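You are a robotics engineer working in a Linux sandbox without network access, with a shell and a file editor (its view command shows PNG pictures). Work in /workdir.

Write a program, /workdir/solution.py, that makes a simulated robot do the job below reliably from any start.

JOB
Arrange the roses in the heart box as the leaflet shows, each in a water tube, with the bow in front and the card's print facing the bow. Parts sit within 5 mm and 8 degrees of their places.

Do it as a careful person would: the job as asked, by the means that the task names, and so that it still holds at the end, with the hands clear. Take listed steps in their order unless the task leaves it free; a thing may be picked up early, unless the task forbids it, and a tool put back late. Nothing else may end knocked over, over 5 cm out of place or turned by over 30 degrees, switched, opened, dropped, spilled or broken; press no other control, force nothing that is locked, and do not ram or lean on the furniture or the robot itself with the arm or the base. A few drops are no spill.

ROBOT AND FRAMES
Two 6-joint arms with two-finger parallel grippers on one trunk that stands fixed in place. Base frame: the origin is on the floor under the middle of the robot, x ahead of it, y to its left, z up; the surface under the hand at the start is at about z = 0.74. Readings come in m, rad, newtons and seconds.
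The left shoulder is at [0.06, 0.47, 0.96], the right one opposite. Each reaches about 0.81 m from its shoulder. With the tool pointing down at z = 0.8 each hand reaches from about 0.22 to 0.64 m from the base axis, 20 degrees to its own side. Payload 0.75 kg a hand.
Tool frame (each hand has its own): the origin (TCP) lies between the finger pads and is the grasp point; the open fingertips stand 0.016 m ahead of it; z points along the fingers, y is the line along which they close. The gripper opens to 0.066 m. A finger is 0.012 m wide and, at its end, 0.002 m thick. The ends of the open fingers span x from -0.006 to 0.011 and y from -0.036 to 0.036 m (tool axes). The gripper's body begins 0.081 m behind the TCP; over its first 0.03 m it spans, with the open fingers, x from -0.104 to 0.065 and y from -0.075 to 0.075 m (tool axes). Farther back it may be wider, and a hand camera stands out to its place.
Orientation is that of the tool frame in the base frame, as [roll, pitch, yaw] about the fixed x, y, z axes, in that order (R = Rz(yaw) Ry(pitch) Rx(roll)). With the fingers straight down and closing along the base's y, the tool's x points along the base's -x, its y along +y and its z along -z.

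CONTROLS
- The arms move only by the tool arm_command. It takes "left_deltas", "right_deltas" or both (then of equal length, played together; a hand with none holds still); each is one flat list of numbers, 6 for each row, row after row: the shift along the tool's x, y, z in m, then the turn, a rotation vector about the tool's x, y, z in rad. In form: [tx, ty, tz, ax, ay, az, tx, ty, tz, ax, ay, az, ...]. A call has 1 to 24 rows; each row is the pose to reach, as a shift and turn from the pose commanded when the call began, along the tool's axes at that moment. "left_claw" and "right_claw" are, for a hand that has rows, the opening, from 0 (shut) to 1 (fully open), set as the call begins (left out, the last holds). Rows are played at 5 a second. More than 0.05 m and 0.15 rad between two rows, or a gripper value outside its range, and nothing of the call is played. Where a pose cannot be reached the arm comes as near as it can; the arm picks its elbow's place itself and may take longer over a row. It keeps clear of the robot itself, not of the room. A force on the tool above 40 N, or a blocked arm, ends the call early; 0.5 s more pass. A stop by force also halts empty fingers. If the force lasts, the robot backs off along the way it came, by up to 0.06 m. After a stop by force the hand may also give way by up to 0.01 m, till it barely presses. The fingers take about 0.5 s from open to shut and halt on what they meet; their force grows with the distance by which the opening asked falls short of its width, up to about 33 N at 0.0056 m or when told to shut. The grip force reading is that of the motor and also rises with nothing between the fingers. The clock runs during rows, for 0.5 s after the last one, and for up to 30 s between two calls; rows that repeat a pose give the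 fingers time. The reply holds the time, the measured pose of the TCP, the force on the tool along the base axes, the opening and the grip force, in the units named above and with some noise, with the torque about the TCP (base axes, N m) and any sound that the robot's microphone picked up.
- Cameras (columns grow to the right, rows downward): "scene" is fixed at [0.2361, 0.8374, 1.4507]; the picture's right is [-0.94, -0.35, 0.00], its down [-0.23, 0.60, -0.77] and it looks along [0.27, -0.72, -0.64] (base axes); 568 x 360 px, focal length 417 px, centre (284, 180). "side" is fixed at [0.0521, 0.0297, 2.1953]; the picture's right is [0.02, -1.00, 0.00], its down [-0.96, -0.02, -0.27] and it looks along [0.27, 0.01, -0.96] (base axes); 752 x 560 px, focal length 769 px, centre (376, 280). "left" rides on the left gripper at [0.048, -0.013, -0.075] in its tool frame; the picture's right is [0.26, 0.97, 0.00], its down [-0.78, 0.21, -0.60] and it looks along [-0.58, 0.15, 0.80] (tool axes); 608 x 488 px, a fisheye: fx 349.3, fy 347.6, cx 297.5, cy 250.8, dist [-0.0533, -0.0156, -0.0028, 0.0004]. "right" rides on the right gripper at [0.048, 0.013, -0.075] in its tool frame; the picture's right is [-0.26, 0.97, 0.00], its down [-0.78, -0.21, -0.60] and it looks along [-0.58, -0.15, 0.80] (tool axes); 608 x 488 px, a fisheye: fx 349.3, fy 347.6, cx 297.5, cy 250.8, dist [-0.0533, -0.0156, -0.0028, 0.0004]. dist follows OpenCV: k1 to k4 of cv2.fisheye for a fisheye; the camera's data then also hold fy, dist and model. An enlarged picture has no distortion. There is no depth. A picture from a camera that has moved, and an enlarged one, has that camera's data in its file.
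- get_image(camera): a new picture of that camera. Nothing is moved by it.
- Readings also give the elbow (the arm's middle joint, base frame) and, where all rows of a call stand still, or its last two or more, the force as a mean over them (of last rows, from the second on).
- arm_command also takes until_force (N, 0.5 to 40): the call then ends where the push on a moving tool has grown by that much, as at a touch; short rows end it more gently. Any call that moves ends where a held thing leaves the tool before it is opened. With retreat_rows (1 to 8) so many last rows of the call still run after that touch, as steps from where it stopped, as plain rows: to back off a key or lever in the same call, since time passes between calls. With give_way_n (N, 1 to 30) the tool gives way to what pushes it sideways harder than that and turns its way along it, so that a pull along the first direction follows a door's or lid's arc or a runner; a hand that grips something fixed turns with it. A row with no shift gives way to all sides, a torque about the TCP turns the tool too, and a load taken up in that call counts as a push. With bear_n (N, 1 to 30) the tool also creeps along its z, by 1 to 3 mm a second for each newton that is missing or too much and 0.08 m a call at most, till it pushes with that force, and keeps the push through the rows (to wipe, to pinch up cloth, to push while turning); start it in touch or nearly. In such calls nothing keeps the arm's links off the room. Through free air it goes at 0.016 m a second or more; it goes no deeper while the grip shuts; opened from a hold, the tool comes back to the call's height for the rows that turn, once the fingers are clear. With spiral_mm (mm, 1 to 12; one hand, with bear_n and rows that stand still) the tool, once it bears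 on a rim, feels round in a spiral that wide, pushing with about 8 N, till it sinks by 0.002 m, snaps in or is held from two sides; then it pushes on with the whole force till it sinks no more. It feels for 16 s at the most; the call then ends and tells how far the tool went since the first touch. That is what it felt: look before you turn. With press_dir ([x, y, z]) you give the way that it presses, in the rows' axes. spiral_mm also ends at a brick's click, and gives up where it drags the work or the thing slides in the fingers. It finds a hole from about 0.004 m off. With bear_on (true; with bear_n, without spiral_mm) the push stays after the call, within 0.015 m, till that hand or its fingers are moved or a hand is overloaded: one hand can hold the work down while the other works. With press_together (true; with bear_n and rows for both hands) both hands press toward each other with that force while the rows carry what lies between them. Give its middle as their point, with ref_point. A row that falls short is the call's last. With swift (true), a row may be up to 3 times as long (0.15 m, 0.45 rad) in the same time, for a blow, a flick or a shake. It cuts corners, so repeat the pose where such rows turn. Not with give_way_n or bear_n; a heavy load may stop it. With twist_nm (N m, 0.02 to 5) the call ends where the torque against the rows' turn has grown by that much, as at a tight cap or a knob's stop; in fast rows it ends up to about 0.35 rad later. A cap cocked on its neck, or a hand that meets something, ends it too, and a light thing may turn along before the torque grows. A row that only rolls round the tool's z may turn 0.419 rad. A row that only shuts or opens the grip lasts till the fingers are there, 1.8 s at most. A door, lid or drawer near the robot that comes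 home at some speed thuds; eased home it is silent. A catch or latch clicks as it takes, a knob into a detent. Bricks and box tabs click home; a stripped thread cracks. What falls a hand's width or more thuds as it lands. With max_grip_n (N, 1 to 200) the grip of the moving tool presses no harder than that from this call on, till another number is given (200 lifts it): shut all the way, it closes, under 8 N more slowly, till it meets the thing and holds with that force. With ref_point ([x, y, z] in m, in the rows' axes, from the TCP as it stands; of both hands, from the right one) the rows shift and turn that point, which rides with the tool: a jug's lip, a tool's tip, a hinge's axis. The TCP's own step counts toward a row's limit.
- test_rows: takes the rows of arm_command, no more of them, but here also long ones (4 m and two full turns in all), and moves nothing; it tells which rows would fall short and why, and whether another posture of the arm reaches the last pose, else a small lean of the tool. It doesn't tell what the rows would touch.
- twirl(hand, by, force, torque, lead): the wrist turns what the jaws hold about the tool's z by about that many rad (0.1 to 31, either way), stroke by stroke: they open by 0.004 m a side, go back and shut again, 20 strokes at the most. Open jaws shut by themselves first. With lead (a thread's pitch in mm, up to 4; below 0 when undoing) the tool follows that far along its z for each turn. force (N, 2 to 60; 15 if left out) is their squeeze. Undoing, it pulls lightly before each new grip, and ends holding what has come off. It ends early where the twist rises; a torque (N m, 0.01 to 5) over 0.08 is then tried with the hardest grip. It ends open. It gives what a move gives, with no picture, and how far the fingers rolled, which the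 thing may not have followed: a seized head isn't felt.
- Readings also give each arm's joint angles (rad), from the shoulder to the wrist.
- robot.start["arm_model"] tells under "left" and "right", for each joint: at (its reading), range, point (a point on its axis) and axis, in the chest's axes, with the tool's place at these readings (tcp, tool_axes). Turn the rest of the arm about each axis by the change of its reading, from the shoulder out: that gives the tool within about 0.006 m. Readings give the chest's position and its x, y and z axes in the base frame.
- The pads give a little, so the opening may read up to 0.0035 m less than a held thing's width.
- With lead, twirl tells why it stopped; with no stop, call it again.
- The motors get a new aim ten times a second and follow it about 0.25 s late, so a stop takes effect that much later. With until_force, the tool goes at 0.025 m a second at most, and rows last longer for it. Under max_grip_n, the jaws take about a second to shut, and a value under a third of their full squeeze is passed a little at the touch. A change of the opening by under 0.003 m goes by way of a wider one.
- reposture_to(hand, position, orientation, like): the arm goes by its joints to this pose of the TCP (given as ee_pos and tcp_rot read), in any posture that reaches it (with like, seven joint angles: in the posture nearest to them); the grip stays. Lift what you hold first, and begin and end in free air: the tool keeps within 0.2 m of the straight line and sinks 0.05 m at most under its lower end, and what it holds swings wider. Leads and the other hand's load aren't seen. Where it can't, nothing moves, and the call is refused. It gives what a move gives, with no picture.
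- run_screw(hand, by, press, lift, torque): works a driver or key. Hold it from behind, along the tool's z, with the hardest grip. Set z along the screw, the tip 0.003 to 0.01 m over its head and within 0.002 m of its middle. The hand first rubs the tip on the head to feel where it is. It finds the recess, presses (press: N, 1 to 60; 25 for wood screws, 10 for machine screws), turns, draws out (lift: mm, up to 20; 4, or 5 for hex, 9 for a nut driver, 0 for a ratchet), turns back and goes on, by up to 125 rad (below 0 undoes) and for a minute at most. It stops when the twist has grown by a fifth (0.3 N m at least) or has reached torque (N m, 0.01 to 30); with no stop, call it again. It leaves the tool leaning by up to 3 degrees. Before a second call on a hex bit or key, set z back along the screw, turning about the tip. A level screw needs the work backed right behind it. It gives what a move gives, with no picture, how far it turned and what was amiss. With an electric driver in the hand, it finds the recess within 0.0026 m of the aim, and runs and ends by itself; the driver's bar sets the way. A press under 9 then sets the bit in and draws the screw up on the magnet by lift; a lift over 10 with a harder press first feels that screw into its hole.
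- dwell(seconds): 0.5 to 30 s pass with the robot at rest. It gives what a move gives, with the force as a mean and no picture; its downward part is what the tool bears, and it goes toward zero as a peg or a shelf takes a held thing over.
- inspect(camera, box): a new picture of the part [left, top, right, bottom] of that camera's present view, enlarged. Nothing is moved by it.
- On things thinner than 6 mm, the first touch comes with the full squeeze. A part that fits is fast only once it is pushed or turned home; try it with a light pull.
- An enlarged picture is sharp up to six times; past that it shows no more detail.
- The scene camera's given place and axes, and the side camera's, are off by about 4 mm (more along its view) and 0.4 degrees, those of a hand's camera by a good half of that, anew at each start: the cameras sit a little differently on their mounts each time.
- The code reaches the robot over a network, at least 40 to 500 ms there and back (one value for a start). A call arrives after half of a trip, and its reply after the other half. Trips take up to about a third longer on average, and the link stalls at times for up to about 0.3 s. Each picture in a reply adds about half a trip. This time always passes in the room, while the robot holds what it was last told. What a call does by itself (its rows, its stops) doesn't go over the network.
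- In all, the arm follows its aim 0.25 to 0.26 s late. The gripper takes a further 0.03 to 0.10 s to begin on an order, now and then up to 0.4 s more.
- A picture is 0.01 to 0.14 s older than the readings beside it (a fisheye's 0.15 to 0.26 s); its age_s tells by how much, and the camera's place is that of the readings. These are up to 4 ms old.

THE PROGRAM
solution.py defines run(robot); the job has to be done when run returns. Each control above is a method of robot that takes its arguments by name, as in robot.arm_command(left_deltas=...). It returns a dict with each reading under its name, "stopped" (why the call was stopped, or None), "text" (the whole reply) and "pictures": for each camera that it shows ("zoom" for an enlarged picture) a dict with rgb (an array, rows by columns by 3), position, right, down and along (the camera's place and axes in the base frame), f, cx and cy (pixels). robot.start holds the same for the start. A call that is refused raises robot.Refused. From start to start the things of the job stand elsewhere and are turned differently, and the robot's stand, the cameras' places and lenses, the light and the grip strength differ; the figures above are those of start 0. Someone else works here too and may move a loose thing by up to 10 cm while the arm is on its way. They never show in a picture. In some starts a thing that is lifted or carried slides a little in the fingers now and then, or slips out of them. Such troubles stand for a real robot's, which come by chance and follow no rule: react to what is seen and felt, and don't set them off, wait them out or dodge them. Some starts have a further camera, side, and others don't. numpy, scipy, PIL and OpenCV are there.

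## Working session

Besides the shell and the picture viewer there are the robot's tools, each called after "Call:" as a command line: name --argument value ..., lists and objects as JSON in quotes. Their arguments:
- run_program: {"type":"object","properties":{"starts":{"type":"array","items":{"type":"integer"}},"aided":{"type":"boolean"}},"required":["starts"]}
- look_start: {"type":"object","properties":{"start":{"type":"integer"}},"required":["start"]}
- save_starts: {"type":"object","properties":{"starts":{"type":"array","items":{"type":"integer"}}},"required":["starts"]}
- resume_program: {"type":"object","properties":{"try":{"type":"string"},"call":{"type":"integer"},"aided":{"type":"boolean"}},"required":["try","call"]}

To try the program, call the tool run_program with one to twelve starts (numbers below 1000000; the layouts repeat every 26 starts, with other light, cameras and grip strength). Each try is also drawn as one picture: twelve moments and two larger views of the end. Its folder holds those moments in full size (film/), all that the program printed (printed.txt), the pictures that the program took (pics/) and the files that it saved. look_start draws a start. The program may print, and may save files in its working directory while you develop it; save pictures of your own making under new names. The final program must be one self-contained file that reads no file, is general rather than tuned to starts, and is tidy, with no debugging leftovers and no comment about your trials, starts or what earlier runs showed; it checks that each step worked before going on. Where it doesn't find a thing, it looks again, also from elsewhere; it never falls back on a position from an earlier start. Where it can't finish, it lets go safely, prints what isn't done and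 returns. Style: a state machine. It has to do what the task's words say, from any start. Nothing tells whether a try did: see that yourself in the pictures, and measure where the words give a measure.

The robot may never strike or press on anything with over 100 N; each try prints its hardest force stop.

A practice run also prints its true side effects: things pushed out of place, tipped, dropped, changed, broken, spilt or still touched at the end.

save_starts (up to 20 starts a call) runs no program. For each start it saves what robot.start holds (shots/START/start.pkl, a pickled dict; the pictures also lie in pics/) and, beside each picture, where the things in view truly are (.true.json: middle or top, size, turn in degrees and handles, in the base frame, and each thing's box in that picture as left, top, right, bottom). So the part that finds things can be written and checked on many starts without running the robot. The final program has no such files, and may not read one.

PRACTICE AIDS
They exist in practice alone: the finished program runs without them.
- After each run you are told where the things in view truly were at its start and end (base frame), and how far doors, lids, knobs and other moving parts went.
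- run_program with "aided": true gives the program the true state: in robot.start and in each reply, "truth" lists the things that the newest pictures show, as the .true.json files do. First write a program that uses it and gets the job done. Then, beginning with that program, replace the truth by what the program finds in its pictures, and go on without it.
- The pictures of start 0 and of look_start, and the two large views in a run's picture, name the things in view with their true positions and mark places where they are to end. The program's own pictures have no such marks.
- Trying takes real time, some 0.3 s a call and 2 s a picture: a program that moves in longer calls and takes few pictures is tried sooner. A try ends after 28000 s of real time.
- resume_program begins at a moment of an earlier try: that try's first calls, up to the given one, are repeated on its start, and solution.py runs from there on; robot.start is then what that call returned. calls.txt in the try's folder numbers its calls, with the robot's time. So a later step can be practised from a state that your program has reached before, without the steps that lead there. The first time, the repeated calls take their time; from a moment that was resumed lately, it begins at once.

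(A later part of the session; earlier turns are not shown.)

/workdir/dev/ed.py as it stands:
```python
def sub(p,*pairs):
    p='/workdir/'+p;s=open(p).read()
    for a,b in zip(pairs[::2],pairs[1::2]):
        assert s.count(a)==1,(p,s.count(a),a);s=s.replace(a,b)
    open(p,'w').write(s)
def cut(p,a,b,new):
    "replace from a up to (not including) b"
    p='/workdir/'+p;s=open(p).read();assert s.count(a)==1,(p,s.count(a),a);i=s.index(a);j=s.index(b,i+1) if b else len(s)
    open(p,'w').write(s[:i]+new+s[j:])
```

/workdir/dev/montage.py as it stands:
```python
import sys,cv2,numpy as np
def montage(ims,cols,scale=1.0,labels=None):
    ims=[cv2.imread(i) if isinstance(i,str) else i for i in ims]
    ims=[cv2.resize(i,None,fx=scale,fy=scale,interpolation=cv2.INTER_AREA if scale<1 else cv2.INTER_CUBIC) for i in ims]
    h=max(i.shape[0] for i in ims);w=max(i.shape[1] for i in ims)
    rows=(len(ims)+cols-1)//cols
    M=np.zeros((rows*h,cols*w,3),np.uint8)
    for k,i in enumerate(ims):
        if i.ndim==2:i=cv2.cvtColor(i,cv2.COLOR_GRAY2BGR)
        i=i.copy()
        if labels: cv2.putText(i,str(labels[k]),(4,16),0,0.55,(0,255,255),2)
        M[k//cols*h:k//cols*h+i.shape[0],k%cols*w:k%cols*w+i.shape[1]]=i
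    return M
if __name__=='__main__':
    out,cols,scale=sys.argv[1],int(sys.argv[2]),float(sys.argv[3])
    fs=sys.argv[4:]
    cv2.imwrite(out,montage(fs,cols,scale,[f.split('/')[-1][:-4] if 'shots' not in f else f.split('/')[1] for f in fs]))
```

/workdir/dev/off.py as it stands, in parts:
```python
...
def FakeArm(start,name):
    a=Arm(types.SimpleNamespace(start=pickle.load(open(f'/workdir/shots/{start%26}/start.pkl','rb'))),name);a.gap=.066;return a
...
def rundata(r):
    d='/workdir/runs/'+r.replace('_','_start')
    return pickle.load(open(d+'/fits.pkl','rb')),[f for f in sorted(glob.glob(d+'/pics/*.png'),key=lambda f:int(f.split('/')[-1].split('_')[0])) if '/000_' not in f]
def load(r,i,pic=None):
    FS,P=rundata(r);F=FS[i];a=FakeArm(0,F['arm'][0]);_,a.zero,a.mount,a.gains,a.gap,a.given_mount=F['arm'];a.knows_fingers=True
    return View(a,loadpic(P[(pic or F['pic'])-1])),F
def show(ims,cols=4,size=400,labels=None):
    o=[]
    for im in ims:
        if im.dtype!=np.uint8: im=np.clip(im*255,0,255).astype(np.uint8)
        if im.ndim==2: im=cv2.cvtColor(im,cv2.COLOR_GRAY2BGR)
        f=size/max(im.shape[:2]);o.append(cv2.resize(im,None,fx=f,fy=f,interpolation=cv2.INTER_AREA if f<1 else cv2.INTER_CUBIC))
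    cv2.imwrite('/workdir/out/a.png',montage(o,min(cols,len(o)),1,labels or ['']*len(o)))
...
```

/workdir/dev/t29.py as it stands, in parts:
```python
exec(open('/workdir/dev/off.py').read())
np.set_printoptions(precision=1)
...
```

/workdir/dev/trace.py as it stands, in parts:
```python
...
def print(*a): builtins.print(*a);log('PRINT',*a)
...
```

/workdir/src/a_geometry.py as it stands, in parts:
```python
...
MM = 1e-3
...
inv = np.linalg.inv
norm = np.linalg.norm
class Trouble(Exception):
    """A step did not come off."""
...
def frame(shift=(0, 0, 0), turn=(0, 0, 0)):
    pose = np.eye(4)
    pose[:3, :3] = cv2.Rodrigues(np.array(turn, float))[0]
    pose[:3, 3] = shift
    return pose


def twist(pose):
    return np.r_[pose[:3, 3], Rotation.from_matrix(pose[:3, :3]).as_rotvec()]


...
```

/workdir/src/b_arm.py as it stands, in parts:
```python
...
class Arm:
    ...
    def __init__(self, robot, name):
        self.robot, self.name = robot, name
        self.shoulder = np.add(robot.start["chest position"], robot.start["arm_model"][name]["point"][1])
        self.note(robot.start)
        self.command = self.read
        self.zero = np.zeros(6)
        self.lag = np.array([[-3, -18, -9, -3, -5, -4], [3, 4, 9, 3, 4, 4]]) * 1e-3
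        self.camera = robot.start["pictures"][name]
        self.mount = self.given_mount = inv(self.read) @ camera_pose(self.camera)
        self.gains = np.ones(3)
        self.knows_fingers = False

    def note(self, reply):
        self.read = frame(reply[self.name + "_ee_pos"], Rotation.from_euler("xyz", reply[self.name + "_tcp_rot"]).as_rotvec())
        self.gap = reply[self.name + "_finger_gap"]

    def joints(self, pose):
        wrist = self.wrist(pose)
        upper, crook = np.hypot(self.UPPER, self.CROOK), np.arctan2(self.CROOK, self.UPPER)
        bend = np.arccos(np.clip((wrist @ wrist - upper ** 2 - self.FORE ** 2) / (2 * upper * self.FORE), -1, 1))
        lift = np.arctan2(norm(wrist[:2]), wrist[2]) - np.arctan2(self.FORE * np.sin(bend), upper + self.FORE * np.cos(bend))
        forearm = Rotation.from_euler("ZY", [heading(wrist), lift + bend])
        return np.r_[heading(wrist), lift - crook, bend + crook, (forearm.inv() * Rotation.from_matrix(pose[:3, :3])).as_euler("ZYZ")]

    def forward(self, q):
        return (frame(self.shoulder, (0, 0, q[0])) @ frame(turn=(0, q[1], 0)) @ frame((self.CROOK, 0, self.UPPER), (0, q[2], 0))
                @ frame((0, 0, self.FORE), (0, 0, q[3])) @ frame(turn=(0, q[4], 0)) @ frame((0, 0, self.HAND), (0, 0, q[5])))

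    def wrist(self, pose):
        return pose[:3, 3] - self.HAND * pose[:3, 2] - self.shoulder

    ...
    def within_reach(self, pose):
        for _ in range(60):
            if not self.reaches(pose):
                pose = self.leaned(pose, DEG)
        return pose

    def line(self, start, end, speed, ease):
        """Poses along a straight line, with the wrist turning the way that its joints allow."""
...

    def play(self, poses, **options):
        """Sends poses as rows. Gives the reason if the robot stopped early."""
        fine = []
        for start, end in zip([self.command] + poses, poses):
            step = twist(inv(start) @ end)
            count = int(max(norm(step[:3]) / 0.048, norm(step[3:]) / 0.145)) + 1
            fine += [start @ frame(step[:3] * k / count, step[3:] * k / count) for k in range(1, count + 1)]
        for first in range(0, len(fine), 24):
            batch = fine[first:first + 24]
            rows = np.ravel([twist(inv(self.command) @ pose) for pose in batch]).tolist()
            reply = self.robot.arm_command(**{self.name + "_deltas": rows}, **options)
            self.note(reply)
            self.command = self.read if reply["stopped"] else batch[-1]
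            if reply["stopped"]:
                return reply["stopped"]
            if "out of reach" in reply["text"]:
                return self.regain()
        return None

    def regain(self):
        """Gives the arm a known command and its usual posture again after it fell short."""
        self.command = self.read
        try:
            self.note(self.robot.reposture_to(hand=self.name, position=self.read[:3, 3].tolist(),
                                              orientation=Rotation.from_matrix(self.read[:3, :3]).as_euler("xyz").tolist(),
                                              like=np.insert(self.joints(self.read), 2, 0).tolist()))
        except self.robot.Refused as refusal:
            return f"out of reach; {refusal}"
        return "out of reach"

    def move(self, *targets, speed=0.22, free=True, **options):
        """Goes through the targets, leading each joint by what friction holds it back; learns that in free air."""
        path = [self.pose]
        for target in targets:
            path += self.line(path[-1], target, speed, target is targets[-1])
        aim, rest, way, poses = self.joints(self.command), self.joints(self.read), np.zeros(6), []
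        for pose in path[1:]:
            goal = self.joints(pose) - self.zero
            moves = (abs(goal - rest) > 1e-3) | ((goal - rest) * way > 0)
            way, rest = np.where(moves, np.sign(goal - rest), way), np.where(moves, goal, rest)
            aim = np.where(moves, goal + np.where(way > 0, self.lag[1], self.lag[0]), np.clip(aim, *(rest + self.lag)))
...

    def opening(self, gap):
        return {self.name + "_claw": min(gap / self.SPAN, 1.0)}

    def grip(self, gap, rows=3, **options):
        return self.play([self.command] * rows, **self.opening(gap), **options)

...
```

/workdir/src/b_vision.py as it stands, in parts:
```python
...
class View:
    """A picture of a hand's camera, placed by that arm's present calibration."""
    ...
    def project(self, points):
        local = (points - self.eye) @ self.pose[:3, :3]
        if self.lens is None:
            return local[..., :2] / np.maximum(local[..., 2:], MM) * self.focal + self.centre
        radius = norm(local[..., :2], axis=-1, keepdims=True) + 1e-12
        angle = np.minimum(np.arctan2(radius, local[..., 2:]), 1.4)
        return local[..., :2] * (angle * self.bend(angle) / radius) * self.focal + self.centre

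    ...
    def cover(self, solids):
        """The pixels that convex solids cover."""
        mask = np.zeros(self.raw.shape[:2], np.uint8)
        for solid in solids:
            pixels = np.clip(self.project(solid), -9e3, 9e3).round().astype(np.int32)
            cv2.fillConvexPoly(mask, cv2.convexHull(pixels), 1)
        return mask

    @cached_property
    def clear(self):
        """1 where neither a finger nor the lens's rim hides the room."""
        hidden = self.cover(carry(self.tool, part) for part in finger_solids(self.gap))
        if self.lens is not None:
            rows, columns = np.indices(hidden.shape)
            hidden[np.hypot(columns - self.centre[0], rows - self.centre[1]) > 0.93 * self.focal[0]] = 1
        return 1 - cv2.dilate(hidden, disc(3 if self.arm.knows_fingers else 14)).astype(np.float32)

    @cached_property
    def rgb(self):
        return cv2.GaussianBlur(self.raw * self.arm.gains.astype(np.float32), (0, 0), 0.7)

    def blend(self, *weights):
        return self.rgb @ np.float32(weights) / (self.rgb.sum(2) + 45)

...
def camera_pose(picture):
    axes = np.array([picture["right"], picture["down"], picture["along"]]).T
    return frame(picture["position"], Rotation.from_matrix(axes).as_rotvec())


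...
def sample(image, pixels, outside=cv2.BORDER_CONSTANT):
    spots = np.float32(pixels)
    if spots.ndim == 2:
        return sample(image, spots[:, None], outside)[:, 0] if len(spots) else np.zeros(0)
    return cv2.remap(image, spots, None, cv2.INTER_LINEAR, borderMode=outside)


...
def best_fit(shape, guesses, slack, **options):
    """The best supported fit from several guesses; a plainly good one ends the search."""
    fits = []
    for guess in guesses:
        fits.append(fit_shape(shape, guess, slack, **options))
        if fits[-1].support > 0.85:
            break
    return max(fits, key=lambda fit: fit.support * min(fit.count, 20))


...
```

View /workdir/out/a.png

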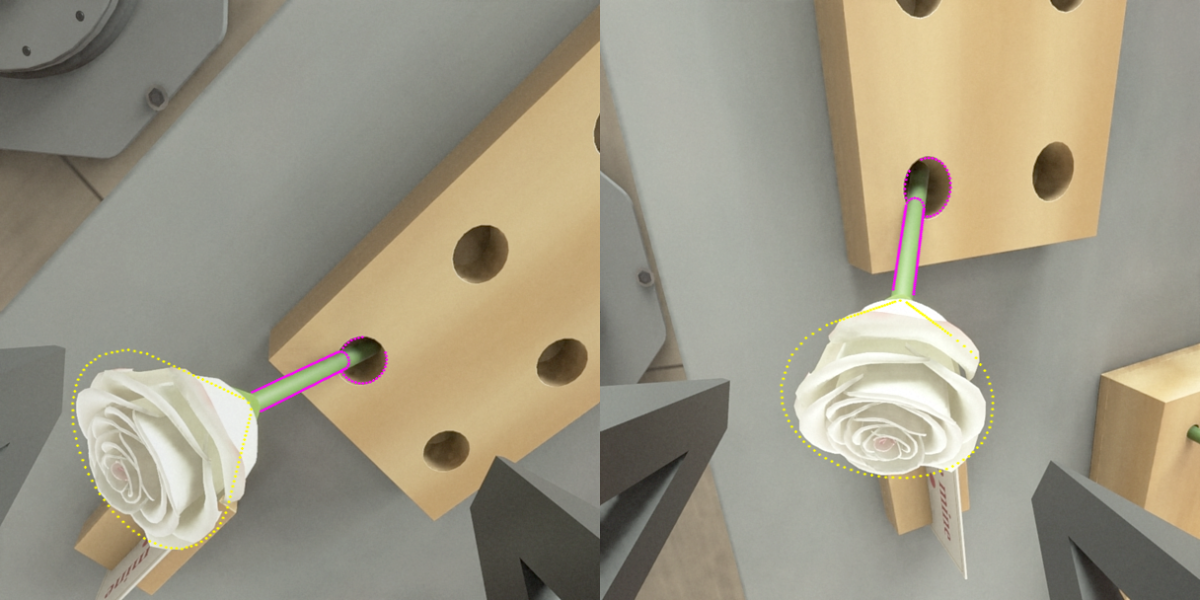

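```bash
cd /workdir
cat > /tmp/p.py <<'E'
import sys;sys.path.insert(0,'/workdir/dev')
from ed import *
sub('src/b_arm.py','''        self.lag = np.array([[-3, -18, -9, -3, -5, -4], [3, 4, 9, 3, 4, 4]]) * 1e-3
''','''        self.trim = np.zeros(6)
''')
cut('src/b_arm.py','    def play(self','    def opening','''    def play(self, poses, **options):
        """Sends poses as rows."""
        fine = []
        for start, end in zip([self.command] + poses, poses):
            step = twist(inv(start) @ end)
            count = int(max(norm(step[:3]) / 0.048, norm(step[3:]) / 0.145)) + 1
            fine += [start @ frame(step[:3] * k / count, step[3:] * k / count) for k in range(1, count + 1)]
        for first in range(0, len(fine), 24):
            batch = fine[first:first + 24]
            rows = np.ravel([twist(inv(self.command) @ pose) for pose in batch]).tolist()
            reply = self.robot.arm_command(**{self.name + "_deltas": rows}, **options)
            self.note(reply)
            self.command = batch[-1]
            if reply["stopped"] or "out of reach" in reply["text"]:
                self.command = self.read
                raise Trouble(f"the {self.name} arm stopped: {reply['stopped'] or 'out of reach'}")

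    def regain(self):
        """In free air, gives the arm its usual posture and a command that is known exactly."""
        pose = self.command = self.within_reach(self.read)
        self.note(self.robot.reposture_to(hand=self.name, position=pose[:3, 3].tolist(),
                                          orientation=Rotation.from_matrix(pose[:3, :3]).as_euler("xyz").tolist(),
                                          like=np.insert(self.joints(pose) * self.senses, 2, 0).tolist()))
        self.trim[:] = 0

    def lags(self, q):
        """How far the joints rest behind their command, by sag and friction, after turning back and after turning on."""
        reach, slope = norm(self.wrist(self.forward(q))[:2]), q[1] + q[2]
        sag = [0, 4.8 - 52 * reach, -8 * np.sin(slope), 11.5 * np.sin(slope) * np.sin(q[3]) * np.sin(q[4]),
               -11.5 * (np.cos(slope) * np.sin(q[4]) + np.sin(slope) * np.cos(q[3]) * np.cos(q[4])), 0]
        return (sag + np.outer([-1, 1], [2.6, 0.6 + 31 * reach, 6.5, 2.8, 3, 2.9])) * 1e-3 + self.trim

    def move(self, *targets, speed=0.22, free=True, **options):
        """Goes through the targets, leading each joint by its lag; in free air it learns what is left of that nearby."""
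        path = [self.pose]
        for target in targets:
            path += self.line(path[-1], target, speed, target is targets[-1])
        self.trim *= np.exp(-norm((path[-1] - path[0])[:3, 3]) / 0.1)
        aim, rest, way, poses = self.joints(self.command), self.joints(self.read), np.zeros(6), []
        for pose in path[1:]:
            goal = self.joints(pose) - self.zero
            lags = self.lags(goal)
            moves = (abs(goal - rest) > 1e-3) | ((goal - rest) * way > 0)
            way, rest = np.where(moves, np.sign(goal - rest), way), np.where(moves, goal, rest)
            aim = np.where(moves, goal + np.where(way > 0, lags[1], lags[0]), np.clip(aim, *(rest + lags)))
            poses.append(self.forward(aim))
        self.play(poses, **options)
        if free:
            self.trim = np.clip(self.trim + 0.4 * abs(way) * (rest - self.joints(self.read)), -0.01, 0.01)

    def settle(self, target, tolerance=1.3 * MM):
        for _ in range(4):
            if norm((self.pose - target)[:3, 3] * [1, 1, 0.7]) > tolerance:
                self.move(target, speed=0.03)

''')
sub('src/b_arm.py','        return self.play([self.command] * rows','        self.play([self.command] * rows',
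'''        self.note(robot.start)
''','''        self.senses = np.array([-1, 1, 1, -1, 1, -1] if name == "left" else [1] * 6)
        self.note(robot.start)
''')
sub('src/b_vision.py','''    @cached_property
    def gold(self):''','''    @cached_property
    def leafy(self):
        return np.clip(np.minimum(self.blend(-8, 8, 0), self.blend(7, 0, -7)), 0, 1)

    @cached_property
    def gold(self):''','key=lambda fit: fit.support * min(fit.count, 20))','key=lambda fit: fit.support * np.sqrt(fit.count))')
E
python3 /tmp/p.py; python3 - <<'E'
import pickle
s=pickle.load(open('/workdir/shots/0/start.pkl','rb'))
for h in('left','right'): print(s['arm_model'][h]['range'],s['arm_model'][h]['axis'][0])
E
ls runs/007_start0/pics | grep png | tr '\n' ' '; ls runs/006_start0/pics | grep png | tr '\n' ' '; ls runs/013_start0/pics | grep png | wc -l
```

```text
[[-3.05433, 3.05433], [-1.81514, 1.22173], [0.0, 0.0], [0.03491, 3.10669], [-3.05433, 3.05433], [-1.8326, 2.19911], [-3.05433, 3.05433]] [0.0, 0.0, -1.0]
[[-3.05433, 3.05433], [-1.81514, 1.22173], [0.0, 0.0], [0.03491, 3.10669], [-3.05433, 3.05433], [-1.8326, 2.19911], [-3.05433, 3.05433]] [0.0, 0.0, 1.0]
000_left.png 000_right.png 000_scene.png 000_side.png 003_right.png 004_zoom.png 007_right.png 008_zoom.png 012_right.png 013_zoom.png 018_right.png 019_zoom.png 023_right.png 024_zoom.png 026_right.png 027_zoom.png 030_right.png 000_left.png 000_right.png 000_scene.png 000_side.png 002_left.png 003_zoom.png 006_left.png 007_zoom.png 009_left.png 010_zoom.png 013_left.png 014_zoom.png 016_left.png 017_zoom.png 020_left.png 021_zoom.png 025_left.png 030_left.png 032_left.png 036_left.png 037_zoom.png 042_left.png 051_left.png 4
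```

```bash
cd /workdir; cat > dev/t32.py <<'E'
exec(open('/workdir/dev/off.py').read())
ims=[];L=[]
for s in range(26):
    st=pickle.load(open(f'shots/{s}/start.pkl','rb'));cam='side' if 'side' in st['pictures'] else 'scene'
    a=FakeArm(s,'left');p=st['pictures'][cam];v=View(a,p,a.read);v.pose=camera_pose(p);v.eye=v.pose[:3,3]
    tr=json.load(open(f'shots/{s}/pics/000_scene.true.json'))
    if s==0: print(str(tr)[:600])
    T=tr if isinstance(tr,list) else tr['things']
    b=T[0].get('centre') or T[0].get('middle')
    X,Y=np.meshgrid(b[0]+np.arange(.2,-.33,-.003),b[1]+np.arange(.42,-.45,-.003),indexing='ij')
    im=sample(v.raw,v.project(np.dstack([X,Y,0*X+.76])))[:,:,::-1].copy();ims.append(im);L.append('%d %.2f %.2f'%(s,b[0],b[1]))
cv2.imwrite('out/a.png',montage(ims,5,1,L))
E
python3 dev/t32.py; grep -l "card block\|card_block" dev/t*.py; ls out
```

```text
{'time_s': 0.0, 'things': [{'name': 'heart box', 'centre': [0.541, 0.025, 0.783], 'size': [0.233, 0.216, 0.086], 'yaw': -86.0, 'tilt': 0, 'foot_top_z': [0.74, 0.826], 'box': [237, 124, 327, 204]}, {'name': 'tube insert', 'centre': [0.587, 0.368, 0.765], 'size': [0.223, 0.204, 0.05], 'yaw': -77.0, 'tilt': 0, 'foot_top_z': [0.74, 0.79], 'box': [151, 223, 255, 312]}, {'name': 'capped water tube', 'centre': [0.328, 0.103, 0.785], 'size': [0.019, 0.019, 0.075], 'yaw': -86.0, 'tilt': 0, 'foot_top_z': [0.748, 0.823], 'box': [354, 188, 365, 210]}, {'name': 'short red rose', 'centre': [0.54, -0.278, 0.
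dev/t20.py
a.png
b.png
cal.pkl
cal2.pkl
ins.pkl
s22.pkl
side0.png
side12.png
```

View /workdir/out/a.png

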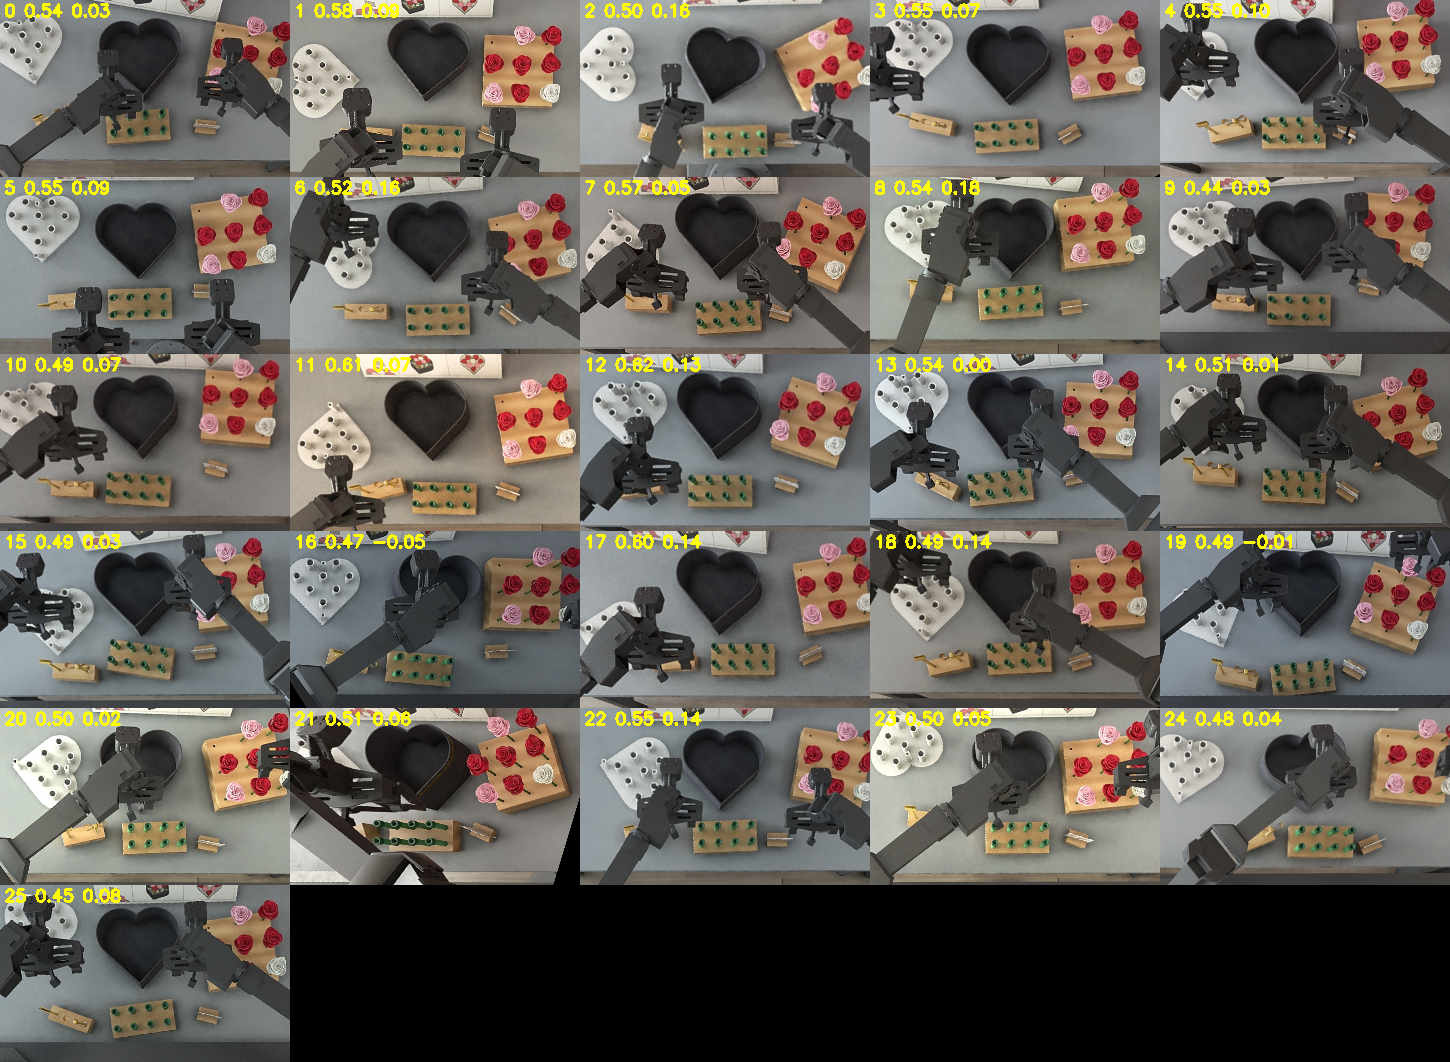

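```bash
cd /workdir; cat > dev/t29.py <<'E'
exec(open('/workdir/dev/off.py').read())
ims=[];a=[];b=[]
L=[('014_8',96),('014_8',97),('014_8',99)]
FS,_=rundata('014_0');L+=[('014_0',i) for i,F in enumerate(FS) if F['state']=='take_holder'][:2]
for r,i in L:
    v,F=load(r,i);ims.append(v.raw[:,:,::-1].copy());a.append(v.gold);b.append(v.yellow)
show(ims+a+b,5,290)
E
python3 dev/t29.py
```

```text
(no output)
```

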